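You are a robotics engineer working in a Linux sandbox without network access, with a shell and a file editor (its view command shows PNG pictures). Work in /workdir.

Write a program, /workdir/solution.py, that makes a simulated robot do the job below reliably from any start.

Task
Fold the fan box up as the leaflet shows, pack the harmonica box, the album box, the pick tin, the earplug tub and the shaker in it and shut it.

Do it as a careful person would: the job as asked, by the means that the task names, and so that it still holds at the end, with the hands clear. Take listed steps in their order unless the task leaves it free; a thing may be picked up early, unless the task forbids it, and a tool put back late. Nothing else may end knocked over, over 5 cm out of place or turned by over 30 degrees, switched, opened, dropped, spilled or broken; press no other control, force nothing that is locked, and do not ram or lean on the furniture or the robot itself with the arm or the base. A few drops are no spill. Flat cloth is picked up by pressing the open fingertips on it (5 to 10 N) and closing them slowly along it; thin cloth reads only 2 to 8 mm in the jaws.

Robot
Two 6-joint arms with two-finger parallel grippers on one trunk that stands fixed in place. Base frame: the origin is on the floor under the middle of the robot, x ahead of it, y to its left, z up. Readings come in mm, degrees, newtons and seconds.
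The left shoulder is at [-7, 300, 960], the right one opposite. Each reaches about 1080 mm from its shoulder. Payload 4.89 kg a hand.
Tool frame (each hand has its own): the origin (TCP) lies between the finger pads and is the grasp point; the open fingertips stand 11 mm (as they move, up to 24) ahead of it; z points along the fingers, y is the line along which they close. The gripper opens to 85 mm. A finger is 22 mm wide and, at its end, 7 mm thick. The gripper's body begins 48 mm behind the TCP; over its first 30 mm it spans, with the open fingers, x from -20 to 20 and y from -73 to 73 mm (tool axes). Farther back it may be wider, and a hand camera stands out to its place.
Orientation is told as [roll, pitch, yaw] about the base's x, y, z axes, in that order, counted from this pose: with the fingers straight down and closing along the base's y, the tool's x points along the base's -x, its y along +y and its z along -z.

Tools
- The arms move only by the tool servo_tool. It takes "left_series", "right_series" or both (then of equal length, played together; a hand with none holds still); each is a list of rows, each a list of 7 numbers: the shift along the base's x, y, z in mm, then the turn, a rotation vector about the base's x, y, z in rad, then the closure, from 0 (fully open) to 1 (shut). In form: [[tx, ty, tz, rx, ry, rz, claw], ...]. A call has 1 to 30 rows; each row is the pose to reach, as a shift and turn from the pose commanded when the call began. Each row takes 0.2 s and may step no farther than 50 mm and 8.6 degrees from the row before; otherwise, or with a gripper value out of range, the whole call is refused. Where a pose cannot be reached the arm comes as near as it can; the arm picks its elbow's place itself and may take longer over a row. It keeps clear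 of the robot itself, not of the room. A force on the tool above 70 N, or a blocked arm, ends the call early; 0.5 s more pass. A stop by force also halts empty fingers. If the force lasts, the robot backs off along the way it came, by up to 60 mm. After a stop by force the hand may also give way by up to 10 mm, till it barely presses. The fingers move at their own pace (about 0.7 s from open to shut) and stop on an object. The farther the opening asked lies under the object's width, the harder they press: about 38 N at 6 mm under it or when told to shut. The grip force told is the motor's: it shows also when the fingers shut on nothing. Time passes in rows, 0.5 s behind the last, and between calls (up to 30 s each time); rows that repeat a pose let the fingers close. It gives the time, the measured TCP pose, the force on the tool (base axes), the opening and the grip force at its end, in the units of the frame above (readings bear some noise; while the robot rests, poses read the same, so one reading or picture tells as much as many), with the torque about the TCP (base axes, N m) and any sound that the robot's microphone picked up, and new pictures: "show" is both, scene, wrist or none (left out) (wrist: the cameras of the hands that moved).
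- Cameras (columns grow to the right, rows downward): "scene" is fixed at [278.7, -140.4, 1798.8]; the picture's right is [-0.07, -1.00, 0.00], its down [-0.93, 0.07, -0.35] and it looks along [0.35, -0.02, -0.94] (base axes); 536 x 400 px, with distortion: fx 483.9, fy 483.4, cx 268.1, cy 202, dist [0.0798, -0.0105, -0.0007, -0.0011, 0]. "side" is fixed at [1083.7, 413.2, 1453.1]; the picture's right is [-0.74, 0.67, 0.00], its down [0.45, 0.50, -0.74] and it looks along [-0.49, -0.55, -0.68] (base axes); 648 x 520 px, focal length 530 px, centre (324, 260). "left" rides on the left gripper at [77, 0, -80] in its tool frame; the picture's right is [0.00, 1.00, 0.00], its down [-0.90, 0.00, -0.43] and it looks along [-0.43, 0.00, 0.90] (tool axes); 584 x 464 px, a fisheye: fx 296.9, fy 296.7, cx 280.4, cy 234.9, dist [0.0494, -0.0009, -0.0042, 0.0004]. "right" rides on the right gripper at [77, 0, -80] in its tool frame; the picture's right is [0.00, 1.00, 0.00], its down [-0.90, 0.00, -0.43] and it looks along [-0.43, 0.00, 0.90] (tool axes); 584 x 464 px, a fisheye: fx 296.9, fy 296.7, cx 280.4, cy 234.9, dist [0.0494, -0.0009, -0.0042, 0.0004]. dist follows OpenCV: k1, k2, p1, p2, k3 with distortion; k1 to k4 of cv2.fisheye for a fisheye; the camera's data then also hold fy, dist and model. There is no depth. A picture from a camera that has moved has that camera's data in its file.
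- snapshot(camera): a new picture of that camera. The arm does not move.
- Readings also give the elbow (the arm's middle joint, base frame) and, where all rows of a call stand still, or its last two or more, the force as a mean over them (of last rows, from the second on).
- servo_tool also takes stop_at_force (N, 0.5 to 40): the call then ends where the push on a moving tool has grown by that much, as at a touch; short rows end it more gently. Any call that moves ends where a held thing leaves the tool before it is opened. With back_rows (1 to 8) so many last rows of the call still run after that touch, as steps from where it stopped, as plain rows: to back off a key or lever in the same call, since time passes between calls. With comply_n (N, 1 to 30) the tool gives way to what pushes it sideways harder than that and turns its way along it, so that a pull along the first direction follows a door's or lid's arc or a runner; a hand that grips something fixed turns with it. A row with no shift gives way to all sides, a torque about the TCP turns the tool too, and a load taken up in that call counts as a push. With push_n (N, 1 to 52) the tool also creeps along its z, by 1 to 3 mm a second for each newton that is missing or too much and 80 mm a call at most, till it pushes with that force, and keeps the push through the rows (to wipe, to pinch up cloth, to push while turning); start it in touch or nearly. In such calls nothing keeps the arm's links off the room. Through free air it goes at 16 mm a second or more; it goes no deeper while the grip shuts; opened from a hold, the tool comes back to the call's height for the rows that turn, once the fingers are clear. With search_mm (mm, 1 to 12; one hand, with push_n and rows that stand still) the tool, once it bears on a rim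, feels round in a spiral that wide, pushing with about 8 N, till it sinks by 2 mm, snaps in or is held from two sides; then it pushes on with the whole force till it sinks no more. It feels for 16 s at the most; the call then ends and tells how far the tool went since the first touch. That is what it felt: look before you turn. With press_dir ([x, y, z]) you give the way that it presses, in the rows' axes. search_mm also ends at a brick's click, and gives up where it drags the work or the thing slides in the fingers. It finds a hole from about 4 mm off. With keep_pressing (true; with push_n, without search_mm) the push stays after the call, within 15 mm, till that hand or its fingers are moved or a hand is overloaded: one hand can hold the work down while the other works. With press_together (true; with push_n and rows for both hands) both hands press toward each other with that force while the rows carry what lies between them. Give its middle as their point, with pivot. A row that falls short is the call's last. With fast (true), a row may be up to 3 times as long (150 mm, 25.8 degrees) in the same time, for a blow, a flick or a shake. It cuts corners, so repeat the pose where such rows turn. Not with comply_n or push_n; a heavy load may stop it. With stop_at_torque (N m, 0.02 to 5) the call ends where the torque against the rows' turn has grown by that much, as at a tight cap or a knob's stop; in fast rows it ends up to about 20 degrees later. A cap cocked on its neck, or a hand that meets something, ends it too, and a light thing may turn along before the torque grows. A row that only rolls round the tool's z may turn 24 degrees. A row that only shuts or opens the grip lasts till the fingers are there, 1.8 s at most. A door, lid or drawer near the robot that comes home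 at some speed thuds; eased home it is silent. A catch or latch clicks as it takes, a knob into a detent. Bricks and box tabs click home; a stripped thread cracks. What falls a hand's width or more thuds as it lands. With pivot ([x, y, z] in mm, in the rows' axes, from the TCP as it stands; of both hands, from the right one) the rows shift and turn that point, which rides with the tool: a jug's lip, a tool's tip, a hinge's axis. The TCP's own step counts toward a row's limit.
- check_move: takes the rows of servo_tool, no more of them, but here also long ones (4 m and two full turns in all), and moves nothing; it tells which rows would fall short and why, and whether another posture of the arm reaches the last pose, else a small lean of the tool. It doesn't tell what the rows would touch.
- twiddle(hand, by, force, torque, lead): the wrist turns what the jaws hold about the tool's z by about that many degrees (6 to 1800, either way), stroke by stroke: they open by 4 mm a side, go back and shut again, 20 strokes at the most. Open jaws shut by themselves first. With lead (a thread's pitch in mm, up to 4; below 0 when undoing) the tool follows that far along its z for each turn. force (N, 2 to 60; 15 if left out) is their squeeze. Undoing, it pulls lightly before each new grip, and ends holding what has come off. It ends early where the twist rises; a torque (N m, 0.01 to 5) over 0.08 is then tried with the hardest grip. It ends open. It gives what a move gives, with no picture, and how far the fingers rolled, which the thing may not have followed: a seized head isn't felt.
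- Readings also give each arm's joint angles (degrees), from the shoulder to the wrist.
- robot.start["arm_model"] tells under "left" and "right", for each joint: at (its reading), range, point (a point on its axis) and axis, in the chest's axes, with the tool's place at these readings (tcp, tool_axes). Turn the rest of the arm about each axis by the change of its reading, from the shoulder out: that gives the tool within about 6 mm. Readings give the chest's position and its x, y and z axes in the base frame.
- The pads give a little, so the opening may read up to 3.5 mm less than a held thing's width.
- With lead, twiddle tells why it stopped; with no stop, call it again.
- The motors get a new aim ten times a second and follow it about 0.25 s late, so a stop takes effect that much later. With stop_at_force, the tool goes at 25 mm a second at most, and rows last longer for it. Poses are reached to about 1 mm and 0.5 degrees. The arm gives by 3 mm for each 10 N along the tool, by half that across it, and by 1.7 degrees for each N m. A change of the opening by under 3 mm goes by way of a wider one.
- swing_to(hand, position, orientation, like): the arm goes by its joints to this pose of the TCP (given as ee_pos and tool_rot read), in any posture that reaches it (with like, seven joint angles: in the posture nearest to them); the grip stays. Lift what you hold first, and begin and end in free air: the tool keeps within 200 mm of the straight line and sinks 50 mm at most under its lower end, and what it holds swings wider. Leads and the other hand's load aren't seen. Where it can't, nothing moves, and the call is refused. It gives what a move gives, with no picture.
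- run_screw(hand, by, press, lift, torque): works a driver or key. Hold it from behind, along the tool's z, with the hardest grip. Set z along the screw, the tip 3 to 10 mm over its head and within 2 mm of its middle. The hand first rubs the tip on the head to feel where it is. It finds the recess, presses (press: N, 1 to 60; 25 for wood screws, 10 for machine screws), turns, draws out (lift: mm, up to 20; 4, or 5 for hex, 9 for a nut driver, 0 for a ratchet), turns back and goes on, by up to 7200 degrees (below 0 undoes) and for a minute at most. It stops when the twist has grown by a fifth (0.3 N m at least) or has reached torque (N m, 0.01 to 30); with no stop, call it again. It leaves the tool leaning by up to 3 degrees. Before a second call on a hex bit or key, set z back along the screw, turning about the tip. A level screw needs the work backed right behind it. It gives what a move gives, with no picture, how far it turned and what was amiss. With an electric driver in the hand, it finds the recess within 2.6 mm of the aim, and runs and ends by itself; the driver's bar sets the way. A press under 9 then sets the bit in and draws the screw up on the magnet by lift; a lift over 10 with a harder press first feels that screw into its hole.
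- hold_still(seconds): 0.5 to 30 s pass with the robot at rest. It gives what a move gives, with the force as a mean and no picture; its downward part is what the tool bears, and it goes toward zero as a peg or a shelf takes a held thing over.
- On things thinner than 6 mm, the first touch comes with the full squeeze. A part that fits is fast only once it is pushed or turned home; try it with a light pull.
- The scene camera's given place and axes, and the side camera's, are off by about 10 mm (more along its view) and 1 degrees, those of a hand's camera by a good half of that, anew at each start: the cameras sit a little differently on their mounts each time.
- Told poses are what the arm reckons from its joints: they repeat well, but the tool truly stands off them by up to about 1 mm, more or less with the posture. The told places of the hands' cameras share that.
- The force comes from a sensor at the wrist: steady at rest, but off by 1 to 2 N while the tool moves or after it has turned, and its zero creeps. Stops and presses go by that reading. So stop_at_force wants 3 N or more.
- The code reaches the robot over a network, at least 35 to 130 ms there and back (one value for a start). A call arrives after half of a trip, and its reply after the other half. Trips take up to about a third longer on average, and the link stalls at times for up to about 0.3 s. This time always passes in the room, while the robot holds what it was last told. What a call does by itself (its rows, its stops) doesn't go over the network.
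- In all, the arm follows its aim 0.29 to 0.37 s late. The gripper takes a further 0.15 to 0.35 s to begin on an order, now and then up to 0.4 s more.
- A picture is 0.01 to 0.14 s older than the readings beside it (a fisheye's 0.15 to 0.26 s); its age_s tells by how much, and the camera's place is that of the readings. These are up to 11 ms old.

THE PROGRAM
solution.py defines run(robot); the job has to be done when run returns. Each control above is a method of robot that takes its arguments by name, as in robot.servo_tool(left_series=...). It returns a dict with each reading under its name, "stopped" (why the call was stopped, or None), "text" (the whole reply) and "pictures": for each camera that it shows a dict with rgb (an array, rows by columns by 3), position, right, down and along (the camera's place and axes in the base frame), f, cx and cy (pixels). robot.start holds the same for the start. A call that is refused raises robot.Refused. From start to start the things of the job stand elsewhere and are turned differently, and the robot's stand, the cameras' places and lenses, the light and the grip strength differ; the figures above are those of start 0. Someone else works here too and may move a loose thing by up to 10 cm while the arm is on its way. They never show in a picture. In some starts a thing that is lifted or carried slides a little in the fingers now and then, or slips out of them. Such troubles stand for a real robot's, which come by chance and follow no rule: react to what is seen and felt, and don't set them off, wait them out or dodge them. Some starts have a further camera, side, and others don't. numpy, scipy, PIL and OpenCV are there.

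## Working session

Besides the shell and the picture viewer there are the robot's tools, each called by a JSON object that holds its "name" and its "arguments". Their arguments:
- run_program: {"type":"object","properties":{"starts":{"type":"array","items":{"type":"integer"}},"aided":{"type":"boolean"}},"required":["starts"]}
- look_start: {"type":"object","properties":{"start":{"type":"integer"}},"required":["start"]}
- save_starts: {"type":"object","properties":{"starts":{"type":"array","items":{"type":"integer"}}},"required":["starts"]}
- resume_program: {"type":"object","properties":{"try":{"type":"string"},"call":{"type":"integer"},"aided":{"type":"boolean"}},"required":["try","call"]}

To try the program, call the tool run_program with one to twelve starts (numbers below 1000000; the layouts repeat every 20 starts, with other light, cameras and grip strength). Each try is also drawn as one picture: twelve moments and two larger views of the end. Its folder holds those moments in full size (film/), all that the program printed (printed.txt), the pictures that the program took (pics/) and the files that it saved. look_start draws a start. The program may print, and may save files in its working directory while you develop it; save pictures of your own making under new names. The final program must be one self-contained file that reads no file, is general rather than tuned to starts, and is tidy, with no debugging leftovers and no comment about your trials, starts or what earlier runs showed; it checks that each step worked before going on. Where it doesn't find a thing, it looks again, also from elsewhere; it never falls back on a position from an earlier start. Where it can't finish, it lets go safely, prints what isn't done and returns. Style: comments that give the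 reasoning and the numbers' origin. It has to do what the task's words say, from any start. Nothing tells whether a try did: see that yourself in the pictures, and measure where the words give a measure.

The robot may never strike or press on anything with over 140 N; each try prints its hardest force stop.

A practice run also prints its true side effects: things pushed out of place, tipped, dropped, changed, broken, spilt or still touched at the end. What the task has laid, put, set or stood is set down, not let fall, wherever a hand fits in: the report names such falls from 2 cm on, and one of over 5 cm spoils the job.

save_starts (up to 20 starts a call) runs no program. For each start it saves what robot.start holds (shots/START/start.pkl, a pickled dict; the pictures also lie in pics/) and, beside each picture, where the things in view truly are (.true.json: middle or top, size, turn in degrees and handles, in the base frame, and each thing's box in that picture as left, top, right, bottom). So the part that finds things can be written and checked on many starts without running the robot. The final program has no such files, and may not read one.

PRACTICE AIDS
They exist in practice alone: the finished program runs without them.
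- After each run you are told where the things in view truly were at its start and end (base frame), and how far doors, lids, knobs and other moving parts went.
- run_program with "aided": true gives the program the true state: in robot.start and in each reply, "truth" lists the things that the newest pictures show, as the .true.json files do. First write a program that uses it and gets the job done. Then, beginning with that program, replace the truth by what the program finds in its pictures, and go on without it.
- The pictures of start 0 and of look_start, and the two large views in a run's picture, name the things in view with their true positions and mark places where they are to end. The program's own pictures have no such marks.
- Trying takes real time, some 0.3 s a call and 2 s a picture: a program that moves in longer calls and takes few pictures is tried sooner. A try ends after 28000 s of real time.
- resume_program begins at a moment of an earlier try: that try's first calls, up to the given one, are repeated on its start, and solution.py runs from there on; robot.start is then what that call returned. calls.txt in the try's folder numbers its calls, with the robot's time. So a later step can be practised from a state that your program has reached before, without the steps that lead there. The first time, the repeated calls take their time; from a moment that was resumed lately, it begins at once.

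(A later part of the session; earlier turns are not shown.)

```bash
cd /workdir && cat src/6_fold.py src/7_pack.py
```

```text
# ------------------------------------------------------------------- folding
# A crease springs back to about 0.58 of the angle it was bent to, less 8
# degrees. So whatever has to stay upright is bent over to 160 degrees or more.

def hold_down(bench, hand, x, y, *way, force=40):
    """Pin the card to the table, and look at it with the other hand from the way's end."""
    arms, axes = bench.arms, HOLDING[hand]
    for _ in range(TRIES):
        start = arms.raised(hand, 14)
        arms.go(hand, start, Pose((x, y, start.place[2]), axes), Pose((x, y, 14), axes), step=25)
        free = arms.force(hand)[2]
        # The leaning tips touch at a height of 4. An arm is softer the farther
        # it reaches, so the force that is still missing is added afterward.
        arms.go(hand, Pose((x, y, 4 - force / STIFFNESS), axes), step=5, rest=2)
        missing = force - (arms.force(hand)[2] - free)
        if missing > 0.7 * force:
            raise Trouble("the holding hand does not feel the card")
        arms.go(hand, arms.aim(hand, (0, 0, -missing / 2.2)), step=5)
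        bench.look(OTHER[hand], *way)
        if np.linalg.norm(arms.aim(hand).place[:2] - (x, y)) < 15:
            return
        arms.go(hand, arms.raised(hand, CLEAR))
    raise Trouble("the box does not stay under the holding hand")


class Hinge:
    """Poses of a shut, upright finger whose side face works on a panel.

    The side is flat; the finger's back is rounded and rides up on card.
    """

    def __init__(self, name, length, y=0):
        self.name, self.length = name, length
        self.outward = PANELS[name].outward
        self.origin = PANELS[name].crease * (1, 1, 0) + (0, y, 0)
        self.axes = tool(-90 * self.outward[1])

    def at(self, out, height):
        return Pose(self.origin + self.outward * (out + FINGER) + (0, 0, height), self.axes)

    def arc(self, radius, angles, above=CARD / 2):
        return [self.at(*polar(radius, angle) + (0, above)) for angle in angles]


def lift_edge(bench, hand, hinge, viewpoint, force=24):
    """Break a flat panel's crease, so that its edge stands off the table.

    No finger gets under flat card. Pressed against the cut edge, though, it
    takes the edge up by friction; the other hand pins the blank against that.
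    """
    arms, holder, outside = bench.arms, OTHER[hand], hinge.length + 6
    # The edge is only 2.8 mm high, so the table's height is felt on the card.
    arms.go(hand, hinge.at(-16, 60), hinge.at(-16, 9), rest=0)
    arms.go(hand, hinge.at(-16, -0.5), step=4, rest=2)
    hinge.origin[2] = arms.measured(hand).place[2] - 2.5
    for _ in range(TRIES + 1):
        start = arms.raised(hand, 12)
        arms.go(hand, start, hinge.at(outside, start.place[2]), hinge.at(outside, 0.7), step=15, rest=2)
        free = arms.force(hand)
        radius = hinge.length - force / STIFFNESS
        # The holder leans into the push, or the blank would creep away with it.
        brace = hinge.outward * force / 8
        arms.move({hand: [hinge.at(radius, 0.7)], holder: [arms.aim(holder, brace)]}, step=4, rest=2)
        radius -= np.clip((force - (arms.force(hand) - free) @ hinge.outward) / STIFFNESS, -3, 4)
        arms.go(hand, *hinge.arc(radius, np.linspace(0, 49, 8), 0.9), step=5)
        still_on_edge = np.linalg.norm(arms.force(hand) - free) > 5
        height = 0.75 * radius + 7
        arms.move({hand: [hinge.at(0.9 * hinge.length, height), hinge.at(outside + 3, height),
                          hinge.at(outside + 3, CLEAR)], holder: [arms.aim(holder, -brace)]}, step=12, rest=0)
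        bench.state[hinge.name] = 12 * still_on_edge
        bench.look(hand, viewpoint)
        if still_on_edge:
            return
        force += 2
    raise Trouble("the card's edge does not come up")


def fold_up(bench, hinge, bend, seconds, viewpoint, least):
    """Sweep a panel up with the left hand, on along `bend`, and hold it there.

    It is done when the panel, seen from the viewpoint, stays at `least` degrees.
    """
    arms, scale = bench.arms, hinge.length / 48
    rise = [hinge.at(hinge.length + 9, 3), hinge.at(42 * scale, 3),
            hinge.at(31 * scale, 16 * scale), hinge.at(15 * scale, 28 * scale)]
    for _ in range(TRIES):
        if bench.state.get(hinge.name, 0) < 10:
            lift_edge(bench, LEFT, hinge, viewpoint)
        arms.go(LEFT, hinge.at(hinge.length + 9, CLEAR), hinge.at(hinge.length + 9, 20), rest=0)
        arms.go(LEFT, *rise, *bend, step=9)
        if seconds:
            arms.wait(seconds)
        arms.go(LEFT, *bend[::-1], hinge.at(20, 42), hinge.at(22, CLEAR), step=15, rest=0)
        bench.state[hinge.name] = least + 10
        if bench.angle(bench.look(LEFT, viewpoint), hinge.name) >= least:
            return
    raise Trouble("a panel does not stay up")


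def fold_side(bench, x):
    viewpoint = Pose((75 + 40 * x, 70, 120), tool())
    hold_down(bench, RIGHT, -10 * x, -10, viewpoint)
    hinge = Hinge(("side", x), SIDE_HEIGHT, 10)
    # From 135 degrees on the ears drag on the blank; they give way and are left
    # bent back by 35. The last pose lies 8 mm inside the side, to press it on.
    bend = [hinge.at(*place) for place in ((0, 34), (-15, 33), (-26, 26), (-35.5, 12))]
    bench.state.update({("ear", x, y): -35 for y in (FRONT, BACK)})
    fold_up(bench, hinge, bend, 8, viewpoint, 80)


def slide_box(bench, hand, handle, viewpoint, x, y):
    """Pinch a standing wall and slide the box to (x, y), square to the table."""
    arms = bench.arms
    wide = handle._replace(gap=40)
    above = wide._replace(place=np.add(handle.place, (0, 0, 60)))
    for _ in range(TRIES + 1):
        bench.look(hand, viewpoint)
        state = bench.state
        if np.hypot(state["x"] - x, state["y"] - y) < 10 and abs(state["yaw"]) < 4:
            return
        arms.go(hand, above, wide, rest=0)
        if arms.grip(hand, 0) > 1:
            # Straight away from the things first, and only then the turn.
            for change in ({"y": max(y, state["y"])}, {"x": x, "y": y, "yaw": 0.0}):
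                bench.adopt({**bench.state, **change})
                if not arms.go(hand, handle, step=12, carrying=True):
                    short = arms.frame[:3, :3] @ (arms.measured(hand).place - handle.place)
                    bench.adopt({**bench.state, "x": bench.state["x"] + short[0], "y": bench.state["y"] + short[1]})
                    break
        arms.grip(hand, wide.gap)
        arms.go(hand, arms.raised(hand, CLEAR), rest=0)
    raise Trouble("the box does not follow the hand")


def fold_sides(bench):
    """Leaflet, step 2. The first side then serves as a handle.

    By it the blank goes where there is room to work: 50 mm clear of the things,
    away from the leaflet, and with its far edge in the left arm's reach.
    """
    arms, state = bench.arms, bench.state
    fold_side(bench, NEAR)
    bench.seek(THINGS)
    x = bench.edge + np.clip(710 - bench.edge, 95, 110)
    in_reach = FIRST_AXIS[LEFT][1] - np.sqrt(max(REACH ** 2 - (x + 160 - FIRST_AXIS[LEFT][0]) ** 2, 0))
    y = max(bench.things_end() + 250, in_reach, state["y"])
    slide_box(bench, LEFT, Pose((-SIDE_X - 0.5, 20, 18), tool(-90)), Pose((-10, 60, 120), tool(-45)), x, y)
    arms.move({LEFT: [Pose((60, 80, 120), tool())], RIGHT: [Pose((0, -100, 100), HOLDING[RIGHT])]})
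    fold_side(bench, FAR)


def fold_ear(bench, hand, x, y):
    """Sweep an ear inward, then press it against its side between the fingers."""
    def pad(inward, beyond, gap, height=26):
        """The inner pad stands so far inside the side and beyond the ear's crease."""
        return Pose((x * (SIDE_X + 1 - inward + gap / 2), y * (EAR_Y + beyond), height), tool(-90 * y), gap)

    arms = bench.arms
    arms.go(hand, pad(-48, 36, 0, CLEAR), pad(-48, 36, 0), step=30, rest=0)
    arms.go(hand, pad(0, 42, 0), pad(20, 30, 0), pad(20, 45, 0), *[pad(20, 45, 70)] * 3,
            pad(22, 25, 70), pad(25, 5, 70), pad(22, -15, 70), pad(18, -28, 70), step=11)
    # A gap of 16 mm, 43 mm from the crease, bends it to 164 degrees.
    arms.go(hand, pad(16, -32, 50), pad(16, -32, 35), pad(16, -32, 24), pad(15, -32, 16), step=5, rest=4)
    arms.go(hand, pad(20, -30, 50), pad(30, -10, 70), pad(30, 10, 70, 30), pad(30, 10, 70, CLEAR), step=15, rest=0)


def fold_ears(bench):
    """Leaflet, step 3. Each hand folds the pair on its side while the other holds."""
    arms = bench.arms
    for hand, y in ((LEFT, BACK), (RIGHT, FRONT)):
        viewpoint = Pose((0, 70 * y, 105), tool(-90 * y))
        if y == FRONT:
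            arms.move({RIGHT: [arms.raised(RIGHT, 20), Pose((0, -110, 90), HOLDING[RIGHT]), viewpoint],
                       LEFT: [arms.aim(LEFT), Pose((0, 100, 90), HOLDING[LEFT])]}, rest=2)
            bench.look(RIGHT)
        hold_down(bench, OTHER[hand], 0, -45 * y, force=36)
        waiting = (FAR, NEAR)
        for _ in range(TRIES):
            for x in waiting:
                fold_ear(bench, hand, x, y)
                bench.state.update({("ear", x, y): 92, ("side", x): 85})
            view = bench.look(hand, viewpoint)
            waiting = [x for x in waiting if bench.angle(view, ("ear", x, y), -50) < 75]
            if not waiting:
                break
        else:
            raise Trouble("an ear does not stay in")


def roll_front_wall(bench):
    """Leaflet, steps 4 and 5, while the left hand still pins the floor."""
    def pad(y, height, lean=0, gap=0):
        return Pose((0, y - gap / 2, height), tool(lean=(0, -lean)), gap)

    arms = bench.arms
    # More than 16 N would buckle the three panels in a row.
    lift_edge(bench, RIGHT, Hinge("wall top", FRONT_END - TOP_Y), Pose((0, -110, 105), tool(90)), 16)
    arms.go(RIGHT, pad(-210, 60, 35), pad(-210, 20, 35), rest=0)
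    # The finger leans in under the lifted edge and carries it over the ears.
    arms.go(RIGHT, pad(-210, 5, 35), pad(-196, 5, 35), pad(-188, 22, 35), pad(-175, 40, 35), pad(-158, 58, 35),
            pad(-135, 72, 30), pad(-115, 78, 20), pad(-103, 80, 15), pad(-90, 80, 10), pad(-78, 76, 5),
            pad(-68, 72), step=7, rest=2)
    # Then one finger backs the wall from outside, while the other turns the
    # inner wall down and draws it in.
    for y, height, gap in ((-68, 72, 50), (-60, 52, 50), (-60, 42, 42), (-65, 31, 34), (-75, 22, 24)):
        arms.go(RIGHT, pad(y, height, gap=gap), step=7, rest=2)
    # The tabs may scrape over the floor. So the pinch begins low and rises as it
    # closes: its friction then lifts the inner wall instead of wedging it.
    for low in (18, 13, 10):
        for y, height, gap in ((-79, low, 20), (-84, low + 1, 14), (-90, low + 4, 7), (DOUBLE_WALL_Y, low + 7, 0)):
            arms.go(RIGHT, pad(y, height, gap=gap), step=7, rest=2)
        if 6.5 < arms.measured(RIGHT).gap < 12:  # three layers of card and their play
            break
        arms.go(RIGHT, pad(-74, low + 7, gap=26), pad(-72, low - 4, gap=28), rest=3)
    else:
        raise Trouble("the inner wall did not roll over")
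    seat_tabs(bench)
    bench.state.update(dict.fromkeys(["front wall", "wall top", "inner wall", ("side", NEAR), ("side", FAR),
                                      ("ear", NEAR, FRONT), ("ear", FAR, FRONT)], 90))


def seat_tabs(bench):
    """Press the wall's top down with the left hand till both tabs click home.

    The right hand's pinch brings the tabs over their slots, but also clamps the
    inner wall; it slides down as the pinch is eased.
    """
    def pinch(x, gap):
        return Pose((x, DOUBLE_WALL_Y, 24), tool(), gap)

    def press(y, height):
        return Pose((-70, y, height), tool(-90, (-25, 0)))

    arms = bench.arms
    arms.go(RIGHT, pinch(0, 17), pinch(0, 17), pinch(60, 17), pinch(60, 11), step=15, rest=3)
    arms.go(LEFT, arms.raised(LEFT, 20), Pose((0, 30, 80), HOLDING[LEFT]), press(-30, 85), press(-92.5, 70),
            press(-92.5, 60))
    for height in (41, 38, 36, 35):  # 28 to 45 N on a top that ends 51 mm high
        arms.go(LEFT, press(-92, height), step=3, rest=2)
        arms.grip(RIGHT, 0)
        arms.grip(RIGHT, 14)
        if arms.clicks >= 2:
            break
    arms.grip(RIGHT, 30)
    arms.move({LEFT: [press(-92, 70), press(0, 100), Pose((-40, 250, 130), tool())],
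               RIGHT: [arms.aim(RIGHT), arms.raised(RIGHT, CLEAR)]})
    if arms.clicks < 2:
        raise Trouble("the tabs did not click into their slots")


def fold_wings_and_flap(bench):
    """Leaflet, step 6. The box first comes back, for the right hand to reach the lid."""
    arms = bench.arms
    bench.seek(THINGS)
    y = min(bench.state["y"], max(bench.things_end() + WALL_Y + 65, -30))
    slide_box(bench, RIGHT, Pose((0, DOUBLE_WALL_Y, 22), tool()), Pose((10, -110, 130), tool()), bench.state["x"], y)
    viewpoint = Pose((80, 320, 120), tool())
    arms.move({LEFT: [viewpoint],
               RIGHT: [arms.aim(RIGHT), Pose((0, 50, 100), HOLDING[RIGHT]), Pose((0, 200, 60), HOLDING[RIGHT])]})
    for x in (NEAR, FAR):
        hold_down(bench, RIGHT, -10 * x, 235)
        # A wing has to stay upright by itself, or it would land on the side's top.
        hinge = Hinge(("wing", x), WING_DEPTH, 248)
        fold_up(bench, hinge, hinge.arc(30, (90, 110, 130, 150, 161)), 5, viewpoint, 86)
    viewpoint = Pose((0, 310, 105), tool(-90))
    hold_down(bench, RIGHT, 0, 215, viewpoint)
    # Nothing latches the lid: the flap holds it by pressing on the front wall.
    # So it is bent just past upright, which leaves it its spring.
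    hinge = Hinge("flap", FLAP_DEPTH)
    fold_up(bench, hinge, hinge.arc(28.5, (90, 105)), 0, viewpoint, 38)


def raise_back_wall(bench):
    """Leaflet, step 7. A push on the lid would bend the wrong crease, so the
    left hand takes the near wing and turns lid and back wall as one piece."""
    def on_wing(angle, gap=0, back=0):
        """The wing is held 4 degrees past upright, since it keeps any bend outward."""
        turned = PANELS["back wall"].fold(angle) @ PANELS["wing", NEAR].fold(4)
        return Pose(apply(turned, (-WING_X, 262 + back, 15 + back)), turned[:3, :3] @ tool(-90, (0, 45)), gap)

    arms, holding = bench.arms, HOLDING[RIGHT]
    arms.move({RIGHT: [arms.raised(RIGHT, 20), Pose((0, 200, 70), holding), Pose((30, 25, 85), holding)],
               LEFT: [Pose((-40, 340, 110), tool(-90))]}, rest=2)
    bench.look(LEFT)
    hold_down(bench, RIGHT, 30, 25, force=22)
    for _ in range(TRIES):
        angle = bench.state.get("back wall", 0)
        arms.go(LEFT, on_wing(angle, 36, 70), on_wing(angle, 36), rest=0)
        if arms.grip(LEFT, 0) > 1 and arms.go(LEFT, *map(on_wing, np.linspace(angle, 91, 14)), carrying=True):
            arms.wait(6)  # held for a while, a crease keeps some 8 degrees more
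            # The lid's weight brings it back to about 37 degrees: it is led there.
            arms.go(LEFT, *map(on_wing, range(84, 40, -7)), carrying=True)
        arms.grip(LEFT, 36)
        bench.state["back wall"] = 37
        away = arms.aim(LEFT, -70 * arms.aim(LEFT).axes[:, 2])
        view = bench.look(LEFT, away, Pose((-70, 230, 250), tool()))
        if bench.angle(view, "back wall", 0, 90) > 24:
            arms.move({RIGHT: [arms.raised(RIGHT, CLEAR), Pose((20, -10, 130), tool())],
                       LEFT: [Pose((-70, 400, 250), tool(-90))]})
            return
    raise Trouble("the back wall does not stay up")


# ------------------------------------------------------------------- packing

GRIP_HEIGHT = 4.5
OVER_BOX = Pose((20, -10, 130), tool())

Grip = namedtuple("Grip", "pose width")


def at_height(pose, height):
    return pose._replace(place=np.array([*pose.place[:2], height]))


def spot_in_box(bench, thing):
    """A thing's x, y and yaw in the box frame; half a turn makes no difference."""
    spot = np.linalg.inv(bench.arms.frame) @ bench.spots[thing]
    return spot[0, 3], spot[1, 3], (np.degrees(np.arctan2(spot[1, 0], spot[0, 0])) + 90) % 180 - 90


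def outline_in_box(bench, thing):
    x, y, yaw = spot_in_box(bench, thing)
    return apply(level_frame(x, y, 0, yaw), footprint(thing))


def is_inside(bench, thing):
    """Inside the box, and out of the way of wings and flap."""
    return np.all(np.abs(outline_in_box(bench, thing)[:, :2] - (0, 8)) < (82, 84))


def is_at_place(bench, thing):
    x, y, yaw = spot_in_box(bench, thing)
    return abs(x - thing.place[0]) < 9 and abs(y - thing.place[1]) < 6 and (is_round(thing) or abs(yaw) < 10)


def plan_grip(bench, thing):
    """The grip that best keeps the fingers off other things and the box's walls.

    Where there is room it goes across the middle, with 10 mm of play a side.
    The camera is turned toward the robot or the box, where the air is free.
    """
    x, y, yaw = spot_in_box(bench, thing)
    walls = [rectangle(2, WALL_Y) + (sign * SIDE_X, 0, 0) for sign in (NEAR, FAR)]
    walls += [rectangle(28, 3) + (sign * 65, EAR_Y, 0) for sign in (NEAR, FAR)]
    walls += [rectangle(SIDE_X, 5) + (0, DOUBLE_WALL_Y, 0)]
    others = [outline_in_box(bench, other) for other in bench.spots if other != thing]
    ground = CARD if abs(x) < SIDE_X and abs(y) < WALL_Y else 0
    ways = [(yaw, thing.width, thing.length), (yaw + 90, thing.length, thing.width)]
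    if is_round(thing):
        ways = [(angle, thing.width, 0) for angle in range(0, 180, 15)]
    options = []
    for angle, width, length in ways:
        angle = (angle + 115) % 180 - 115
        for along, play in grid(span(0.2 * length, 6), (10, 6, 4)):
            place = level_frame(*(x, y) + polar(along, angle), ground, angle)
            half = width / 2 + play
            fingers = np.vstack([rectangle(FINGER, 4) + (0, sign * (half + 4), 0) for sign in (-1, 1)])
            knuckles = rectangle(16, half + 18)  # the hand's size at the walls' height
            room = min(clearance(apply(place, fingers), others), clearance(apply(place, knuckles), walls))
            pose = bench.off_wall(Pose(place[:3, 3], tool(angle), 2 * half))
            dip = np.abs(pose.axes[2, :2]) @ (FINGER, half + 7)  # of a leaning hand's lowest corner
            merit = min(room, 4) + 0.25 * play - 0.08 * abs(along) - 0.005 * abs(angle) - 0.08 * width - 0.4 * dip
            if pose.gap <= OPEN:
                options.append((merit, Grip(at_height(pose, ground + max(GRIP_HEIGHT, dip + 1.5)), width)))
    return max(options, key=lambda option: option[0])[1]


def pick_up(bench, thing):
    """Take a thing; give the grip if it is in the fingers, else None.

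    It may have been moved, so the hand only goes down where it has just seen it.
    """
    arms = bench.arms
    for attempt in range(2 * TRIES):
        hover = at_height(plan_grip(bench, thing).pose, 90)
        arms.go(RIGHT, arms.raised(RIGHT, 90), hover, rest=2)
        view = arms.view(RIGHT)
        if not (thing in bench.note_things(view, THINGS) or attempt and bench.note_things(view, [thing], True)):
            bench.seek([thing])
        grip = plan_grip(bench, thing)
        if np.linalg.norm(grip.pose.place[:2] - hover.place[:2]) < 15:
            break
    arms.go(RIGHT, at_height(grip.pose, 90), at_height(grip.pose, 60), rest=0)
    # An early touch may be on something that the thing lies on or leans against.
    if not arms.go(RIGHT, grip.pose, step=5, stop_at_force=5):
        arms.go(RIGHT, arms.aim(RIGHT, (0, 0, 3)))
    # The tips are kept in place up to the thing's width. 8 mm under its thinnest
    # side gives the full squeeze, however it lies.
    closed = arms.to_tcp(arms.aim(RIGHT)._replace(gap=grip.width))._replace(gap=thing.height - 8)
    arms.go(RIGHT, arms.to_tip(closed), rest=4)
    if arms.holds(RIGHT) and arms.measured(RIGHT).gap < grip.width + 5:
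        return grip
    arms.grip(RIGHT, grip.pose.gap)
    return None


def set_down(arms, height):
    """Lower what the right hand holds till it rests, and let go of it."""
    arms.go(RIGHT, at_height(arms.aim(RIGHT), height), step=4, stop_at_force=4, carrying=True)
    arms.grip(RIGHT, min(arms.measured(RIGHT).gap + 8, OPEN))
    arms.go(RIGHT, arms.raised(RIGHT, 90), step=20, rest=0)


def carry_in(bench, thing, grip):
    """Carry the thing to its place: low over the table, rising only for the wall."""
    arms = bench.arms
    start = arms.aim(RIGHT)
    # The thing stays level if the hand keeps its lean about the closing line.
    axes = tool(90 * (grip.width > thing.width)) @ turn("y", np.degrees(np.arcsin(start.axes[2, 0])))
    gate = -WALL_Y - 20 - thing.length / 2
    over = Pose((*thing.place, 68), axes, start.gap)
    way = [at_height(start, 68)]
    if start.place[1] < gate:
        way = [at_height(start, 40), *(over._replace(place=(thing.place[0], gate, z)) for z in (40, 68))]
    if arms.go(RIGHT, *way, over, step=25, rest=2, carrying=True) and arms.holds(RIGHT):
        bench.track(arms.view(RIGHT))
        if arms.go(RIGHT, over, at_height(over, 55), rest=0, carrying=True):
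            set_down(arms, CARD + 2)


def pack(bench):
    """Put the things in one by one, and look into the box after each.

    One that is off its place takes a neighbour's room and is picked up again.
    If it can't be got there, anywhere under the lid will do.
    """
    arms, tries = bench.arms, dict.fromkeys(THINGS, 0)
    while True:
        view = bench.look(RIGHT, arms.raised(RIGHT, 90), OVER_BOX)
        seen = bench.note_things(view, THINGS)
        seen += bench.note_things(view, [thing for thing in THINGS if tries[thing] and thing not in seen], True)
        packed = [thing for thing in seen
                  if is_at_place(bench, thing) or tries[thing] > TRIES and is_inside(bench, thing)]
        thing = next((thing for thing in THINGS if thing not in packed), None)
        if not thing:
            return
        if tries[thing] > 2 * TRIES:
            raise Trouble(f"the {thing.name} does not get into the box")
        tries[thing] += 1
        grip = pick_up(bench, thing)
        if grip:
            carry_in(bench, thing, grip)
```

```bash
cd /workdir && cat ll sm; ./ll 029 7 335 352 'BW|LID|FL'; echo; grep -n "STEP shut" runs/029_start*/log.txt
```

```text
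#!/bin/bash
# ll RUN START FROM TO [keep-regex]: log lines of these calls, angles filtered
cd /workdir; awk -v a=$3 -v b=$4 '{n=($1 ~ /^[0-9]+$/)?$1:(($1=="STEP")?$3:$2); if(n+0>0)c=n+0; if(c>=a&&c<=b)print}' runs/$1_start$2/log.txt | python3 -c "
import sys,re
for l in sys.stdin:
    l=re.sub(r' ([A-Z]+)=-?\d+',lambda m:m[0] if re.fullmatch('${5:-X}',m[1]) else '',l); l=re.sub(r' t=\d+','',l); print(re.sub(' +',' ',l.rstrip()).replace('[ ','[')[:200])"
#!/bin/bash
# sm RUN : short summary of the logs
cd /workdir; for d in runs/$1_*; do echo "== $d"; grep -E "TROUBLE|False|SHORT|Traceback|Error" $d/log.txt | cut -d'|' -f1 | cut -c1-170
grep '  !' $d/log.txt | grep -v "changed by as much" | sed 's/; the commanded pose.*//; s/stopped in //' | tr -s ' ' | tr '\n' ';'; echo
grep ANGLE $d/log.txt | sed "s/ *ANGLE [0-9]* //; s/[(),']//g; s/\.0 true /\//" | tr '\n' ';'; echo; done
335 swing_lid_over:1297 L[0. 357.3 64.9] g0 F[-0.4 0.4 -0.4] R[0.6 -93.2 28. ] g30 F[0.5 -0.1 0.2] | LID=-1 FL=54 box[581, -34, 741] 0
336 swing_lid_over:1298 R[0.5 -93.1 27.3] g10 F[0.3 -0. 0.2] | LID=-1 FL=54 box[581, -36, 742] 0
338 swing_lid_over:1302 L[-0.4 58. 171.9] g0 F[0.4 1.4 -0.6] | LID=21 FL=54 box[582, -36, 742] 0
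339 swing_lid_over:1303 R[0.6 -93.2 28. ] g30 F[-0.3 0.3 -0.7] | LID=21 FL=54 box[582, -36, 741] 0
340 swing_lid_over:1304 R[0.5 -139.4 24. ] g46 F[-0. -4.2 -5.2] | LID=21 FL=54 box[582, -37, 741] 0
341 swing_lid_over:1306 R[0.1 -107.3 23.8] g40 F[0.3 -4.2 -5.7] | LID=21 FL=54 box[582, -37, 741] 0
343 swing_lid_over:1307 L[0.8 60.6 55.4] g85 F[0.3 0.4 0.8] | BW=91 LID=70 FL=54 box[582, -37, 741] 0
344 swing_lid_over:1310 R[0. -160.2 57.7] g40 F[-0.6 -2.5 -5.3] | BW=91 LID=70 FL=54 box[582, -37, 741] 0
345 tuck_flap:1316 L[0.7 60.5 55.3] g85 F[0.1 -1. 0.3] | BW=91 LID=70 FL=54 box[582, -37, 741] 0
346 tuck_flap:1318 L[0.7 61.4 59.7] g85 F[-1.7 3.8 10. ] R[0.3 -89.8 56.4] g40 F[-0.6 -7.2 -10.2] | BW=86 LID=71 FL=89 box[582, -37, 741] 0
 ! 347 ['stopped in row 4 (left hand): the held thing left the tool; the commanded pose is now the measured one']
347 tuck_flap:1319 L[0.5 59.6 56.6] g85 F[0.5 1.1 -1.6] | BW=87 LID=76 FL=103 box[582, -37, 741] 0
TROUBLE Refused('row 1 steps farther than a row can; nothing moved')
348 let_go:1361 L[0.9 60. 57.9] g85 F[0.2 -0.1 0.7] R[0.4 -89.6 56. ] g55 F[-0.8 -5.4 -5.6] | BW=86 LID=75 FL=101 box[582, -37, 741] 0
349 let_go:1362 L[0.7 59.9 150.5] g85 F[0.4 -1.2 -0.6] R[0.1 -89.8 148.9] g55 F[-1. -3.4 -6.5] | BW=72 LID=56 FL=56 box[582, -37, 741] 0
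real Wed Dec 23 04:22:18 2026 1031

runs/029_start11/log.txt:300:STEP shut 286
runs/029_start12/log.txt:316:STEP shut 298
runs/029_start7/log.txt:361:STEP shut 332
runs/029_start9/log.txt:339:STEP shut 311
```

```bash
cd /workdir && ./ll 029 11 295 330 'BW|LID|FL|LW|RW'; echo; ./ll 029 12 308 330 'BW|LID|FL'; echo; ./ll 029 9 321 340 'BW|LID|FL'; echo; grep -n "STEP shut" runs/028_start*/log.txt
```

```text
295 swing_lid_over:1306 R[-0.1 -107.4 23.8] g40 F[1.2 0.6 -0.4] | LID=21 LW=94 RW=95 FL=55 box[628, -34, 741] 0
297 swing_lid_over:1307 L[-0.2 61.6 55.8] g85 F[-2.4 2.6 2.9] | BW=91 LID=71 FL=54 box[628, -35, 741] 0
298 swing_lid_over:1310 R[-0.1 -160.7 58.1] g40 F[1.4 0.8 -0.9] | BW=91 LID=71 LW=94 FL=54 box[628, -35, 741] 0
299 tuck_flap:1316 L[-0.3 61.3 55.9] g85 F[-2.4 1.1 2.9] | BW=91 LID=71 LW=94 FL=54 box[628, -35, 741] 0
300 tuck_flap:1318 L[-0. 61.7 60. ] g85 F[-4.8 5.9 12.8] R[-0.2 -89.7 56.2] g40 F[3.6 -3.5 -5.2] | BW=86 LID=71 FL=91 box[628, -35, 741] 0
 ! 301 ['stopped in row 5 (left hand): the held thing left the tool; the commanded pose is now the measured one']
302 tuck_flap:1319 L[1.2 57.1 53.2] g85 F[-3.7 6. 11.7] | BW=91 LID=79 FL=115 box[629, -33, 741] -1
303 tuck_flap:1320 R[-0.4 -159.6 57.4] g40 F[1.8 0.5 -0.6] | BW=90 LID=83 LW=94 FL=94 box[628, -33, 741] -1
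304 tuck_flap:1321 L[0.5 55.7 42.7] g85 F[-0.3 2.2 3.8] | BW=91 LID=92 LW=94 FL=89 box[628, -33, 741] -1
306 shut:1333 L[0.8 66.5 113.9] g85 F[-1.1 0.4 0.6] | BW=89 LID=93 FL=87 box[628, -33, 741] 0
307 shut:1335 L[-59.2 219.1 170.8] g85 F[0.1 -0.1 0.5] R[-0. -169.1 108.8] g0 F[0. -0.1 -0.1] | BW=89 LID=93 FL=87 box[628, -33, 741] 0
 TRACK 309 shut:1337 True 151/0.99 151/0.99 err [0.7 -0.5 -0.1 0.2]
 ANGLE 309 lid 90.0 true 93.4
real Wed Dec 23 04:22:19 2026 960

309 swing_lid_over:1307 L[0.2 61.4 54.9] g85 F[0.5 2. 1. ] | BW=91 LID=70 FL=53 box[717, -35, 741] 0
310 swing_lid_over:1310 R[-0.7 -160.7 58.1] g40 F[0.2 1.4 1.5] | BW=91 LID=70 FL=53 box[717, -35, 741] 0
311 tuck_flap:1316 L[0.2 61. 55.5] g85 F[0.6 0.4 0.7] | BW=91 LID=70 FL=53 box[717, -35, 741] 0
312 tuck_flap:1318 L[0.7 61.5 60.1] g85 F[-1.8 4.9 8.3] R[-0.5 -90.1 56.5] g40 F[-0.4 -2.6 -1.5] | BW=86 LID=70 FL=87 box[717, -35, 741] 0
 ! 313 ['stopped in row 6 (left hand): the held thing left the tool; the commanded pose is now the measured one']
314 tuck_flap:1319 L[1. 57.6 52.3] g85 F[-2.1 3.7 7. ] | BW=88 LID=81 FL=112 box[718, -34, 741] 0
315 tuck_flap:1320 R[-0.3 -159.2 57.7] g40 F[-0.4 1.6 1.7] | BW=88 LID=84 FL=93 box[717, -35, 741] 0
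316 tuck_flap:1321 L[0.9 56.1 43. ] g85 F[-0.5 0.9 3.1] | BW=90 LID=92 FL=89 box[717, -35, 741] 0
318 shut:1333 L[1.1 66. 114.4] g85 F[0.2 0.4 -0.3] | BW=88 LID=94 FL=86 box[717, -35, 741] 0
319 shut:1335 L[-58.8 219.5 171.2] g85 F[0.2 -0.5 0. ] R[-0.1 -169.2 109.7] g0 F[0.2 -0.3 -0.4] | BW=88 LID=94 FL=86 box[717, -35, 741] 0
 TRACK 321 shut:1337 True 99/0.99 99/0.99 err [0.1 1.1 0.6 -0. ]
 ANGLE 321 lid 90.0 true 93.8
real Wed Dec 23 04:22:15 2026 980

322 swing_lid_over:1307 L[-0.6 60.6 55.9] g85 F[-0.4 0.3 1.8] | BW=90 LID=70 FL=52 box[480, -30, 741] -1
323 swing_lid_over:1310 R[-0.1 -161. 58.4] g40 F[-0.8 1.1 -2.5] | BW=90 LID=70 FL=52 box[480, -30, 741] -1
324 tuck_flap:1316 L[-0.8 60.6 55.8] g85 F[-0.7 -0.9 1.6] | BW=90 LID=70 FL=52 box[480, -30, 741] -1
325 tuck_flap:1318 L[-0.4 61.6 59.5] g85 F[-2.3 3.9 10.4] R[-0.4 -90.1 56.5] g40 F[0.4 -3. -5.7] | BW=86 LID=71 FL=89 box[480, -30, 741] -1
 ! 326 ['stopped in row 5 (left hand): the held thing left the tool; the commanded pose is now the measured one']
327 tuck_flap:1319 L[0.2 57.9 50.8] g85 F[-1.8 3.9 9.7] | BW=87 LID=83 FL=112 box[481, -30, 741] -1
 ! 328 ['stopped in row 4 (left hand): the held thing left the tool; the commanded pose is now the measured one']
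329 tuck_flap:1320 R[-0.6 -160.5 58. ] g40 F[0.1 1.3 -1.9] | BW=88 LID=86 FL=92 box[481, -30, 741] -1
330 tuck_flap:1321 L[-0.2 56. 41.9] g85 F[-0.6 0.5 3.8] | BW=90 LID=92 FL=88 box[481, -30, 741] -1
332 shut:1333 L[-0.3 67.2 112.8] g85 F[-0.8 -0.6 -0.5] | BW=88 LID=94 FL=85 box[481, -30, 741] -1
333 shut:1335 L[-60.5 219.9 168.8] g85 F[-1. 0.1 -0.6] R[0. -170. 110.2] g0 F[0.9 0. -0.8] | BW=88 LID=94 FL=85 box[481, -30, 741] -1
 TRACK 335 shut:1337 True 145/0.99 145/0.99 err [-0.2 1.3 0.8 0.1]
 ANGLE 335 lid 88.0 true 94.4
real Wed Dec 23 04:22:17 2026 974

runs/028_start13/log.txt:261:STEP shut 249
runs/028_start17/log.txt:283:STEP shut 267
runs/028_start2/log.txt:275:STEP shut 259
```

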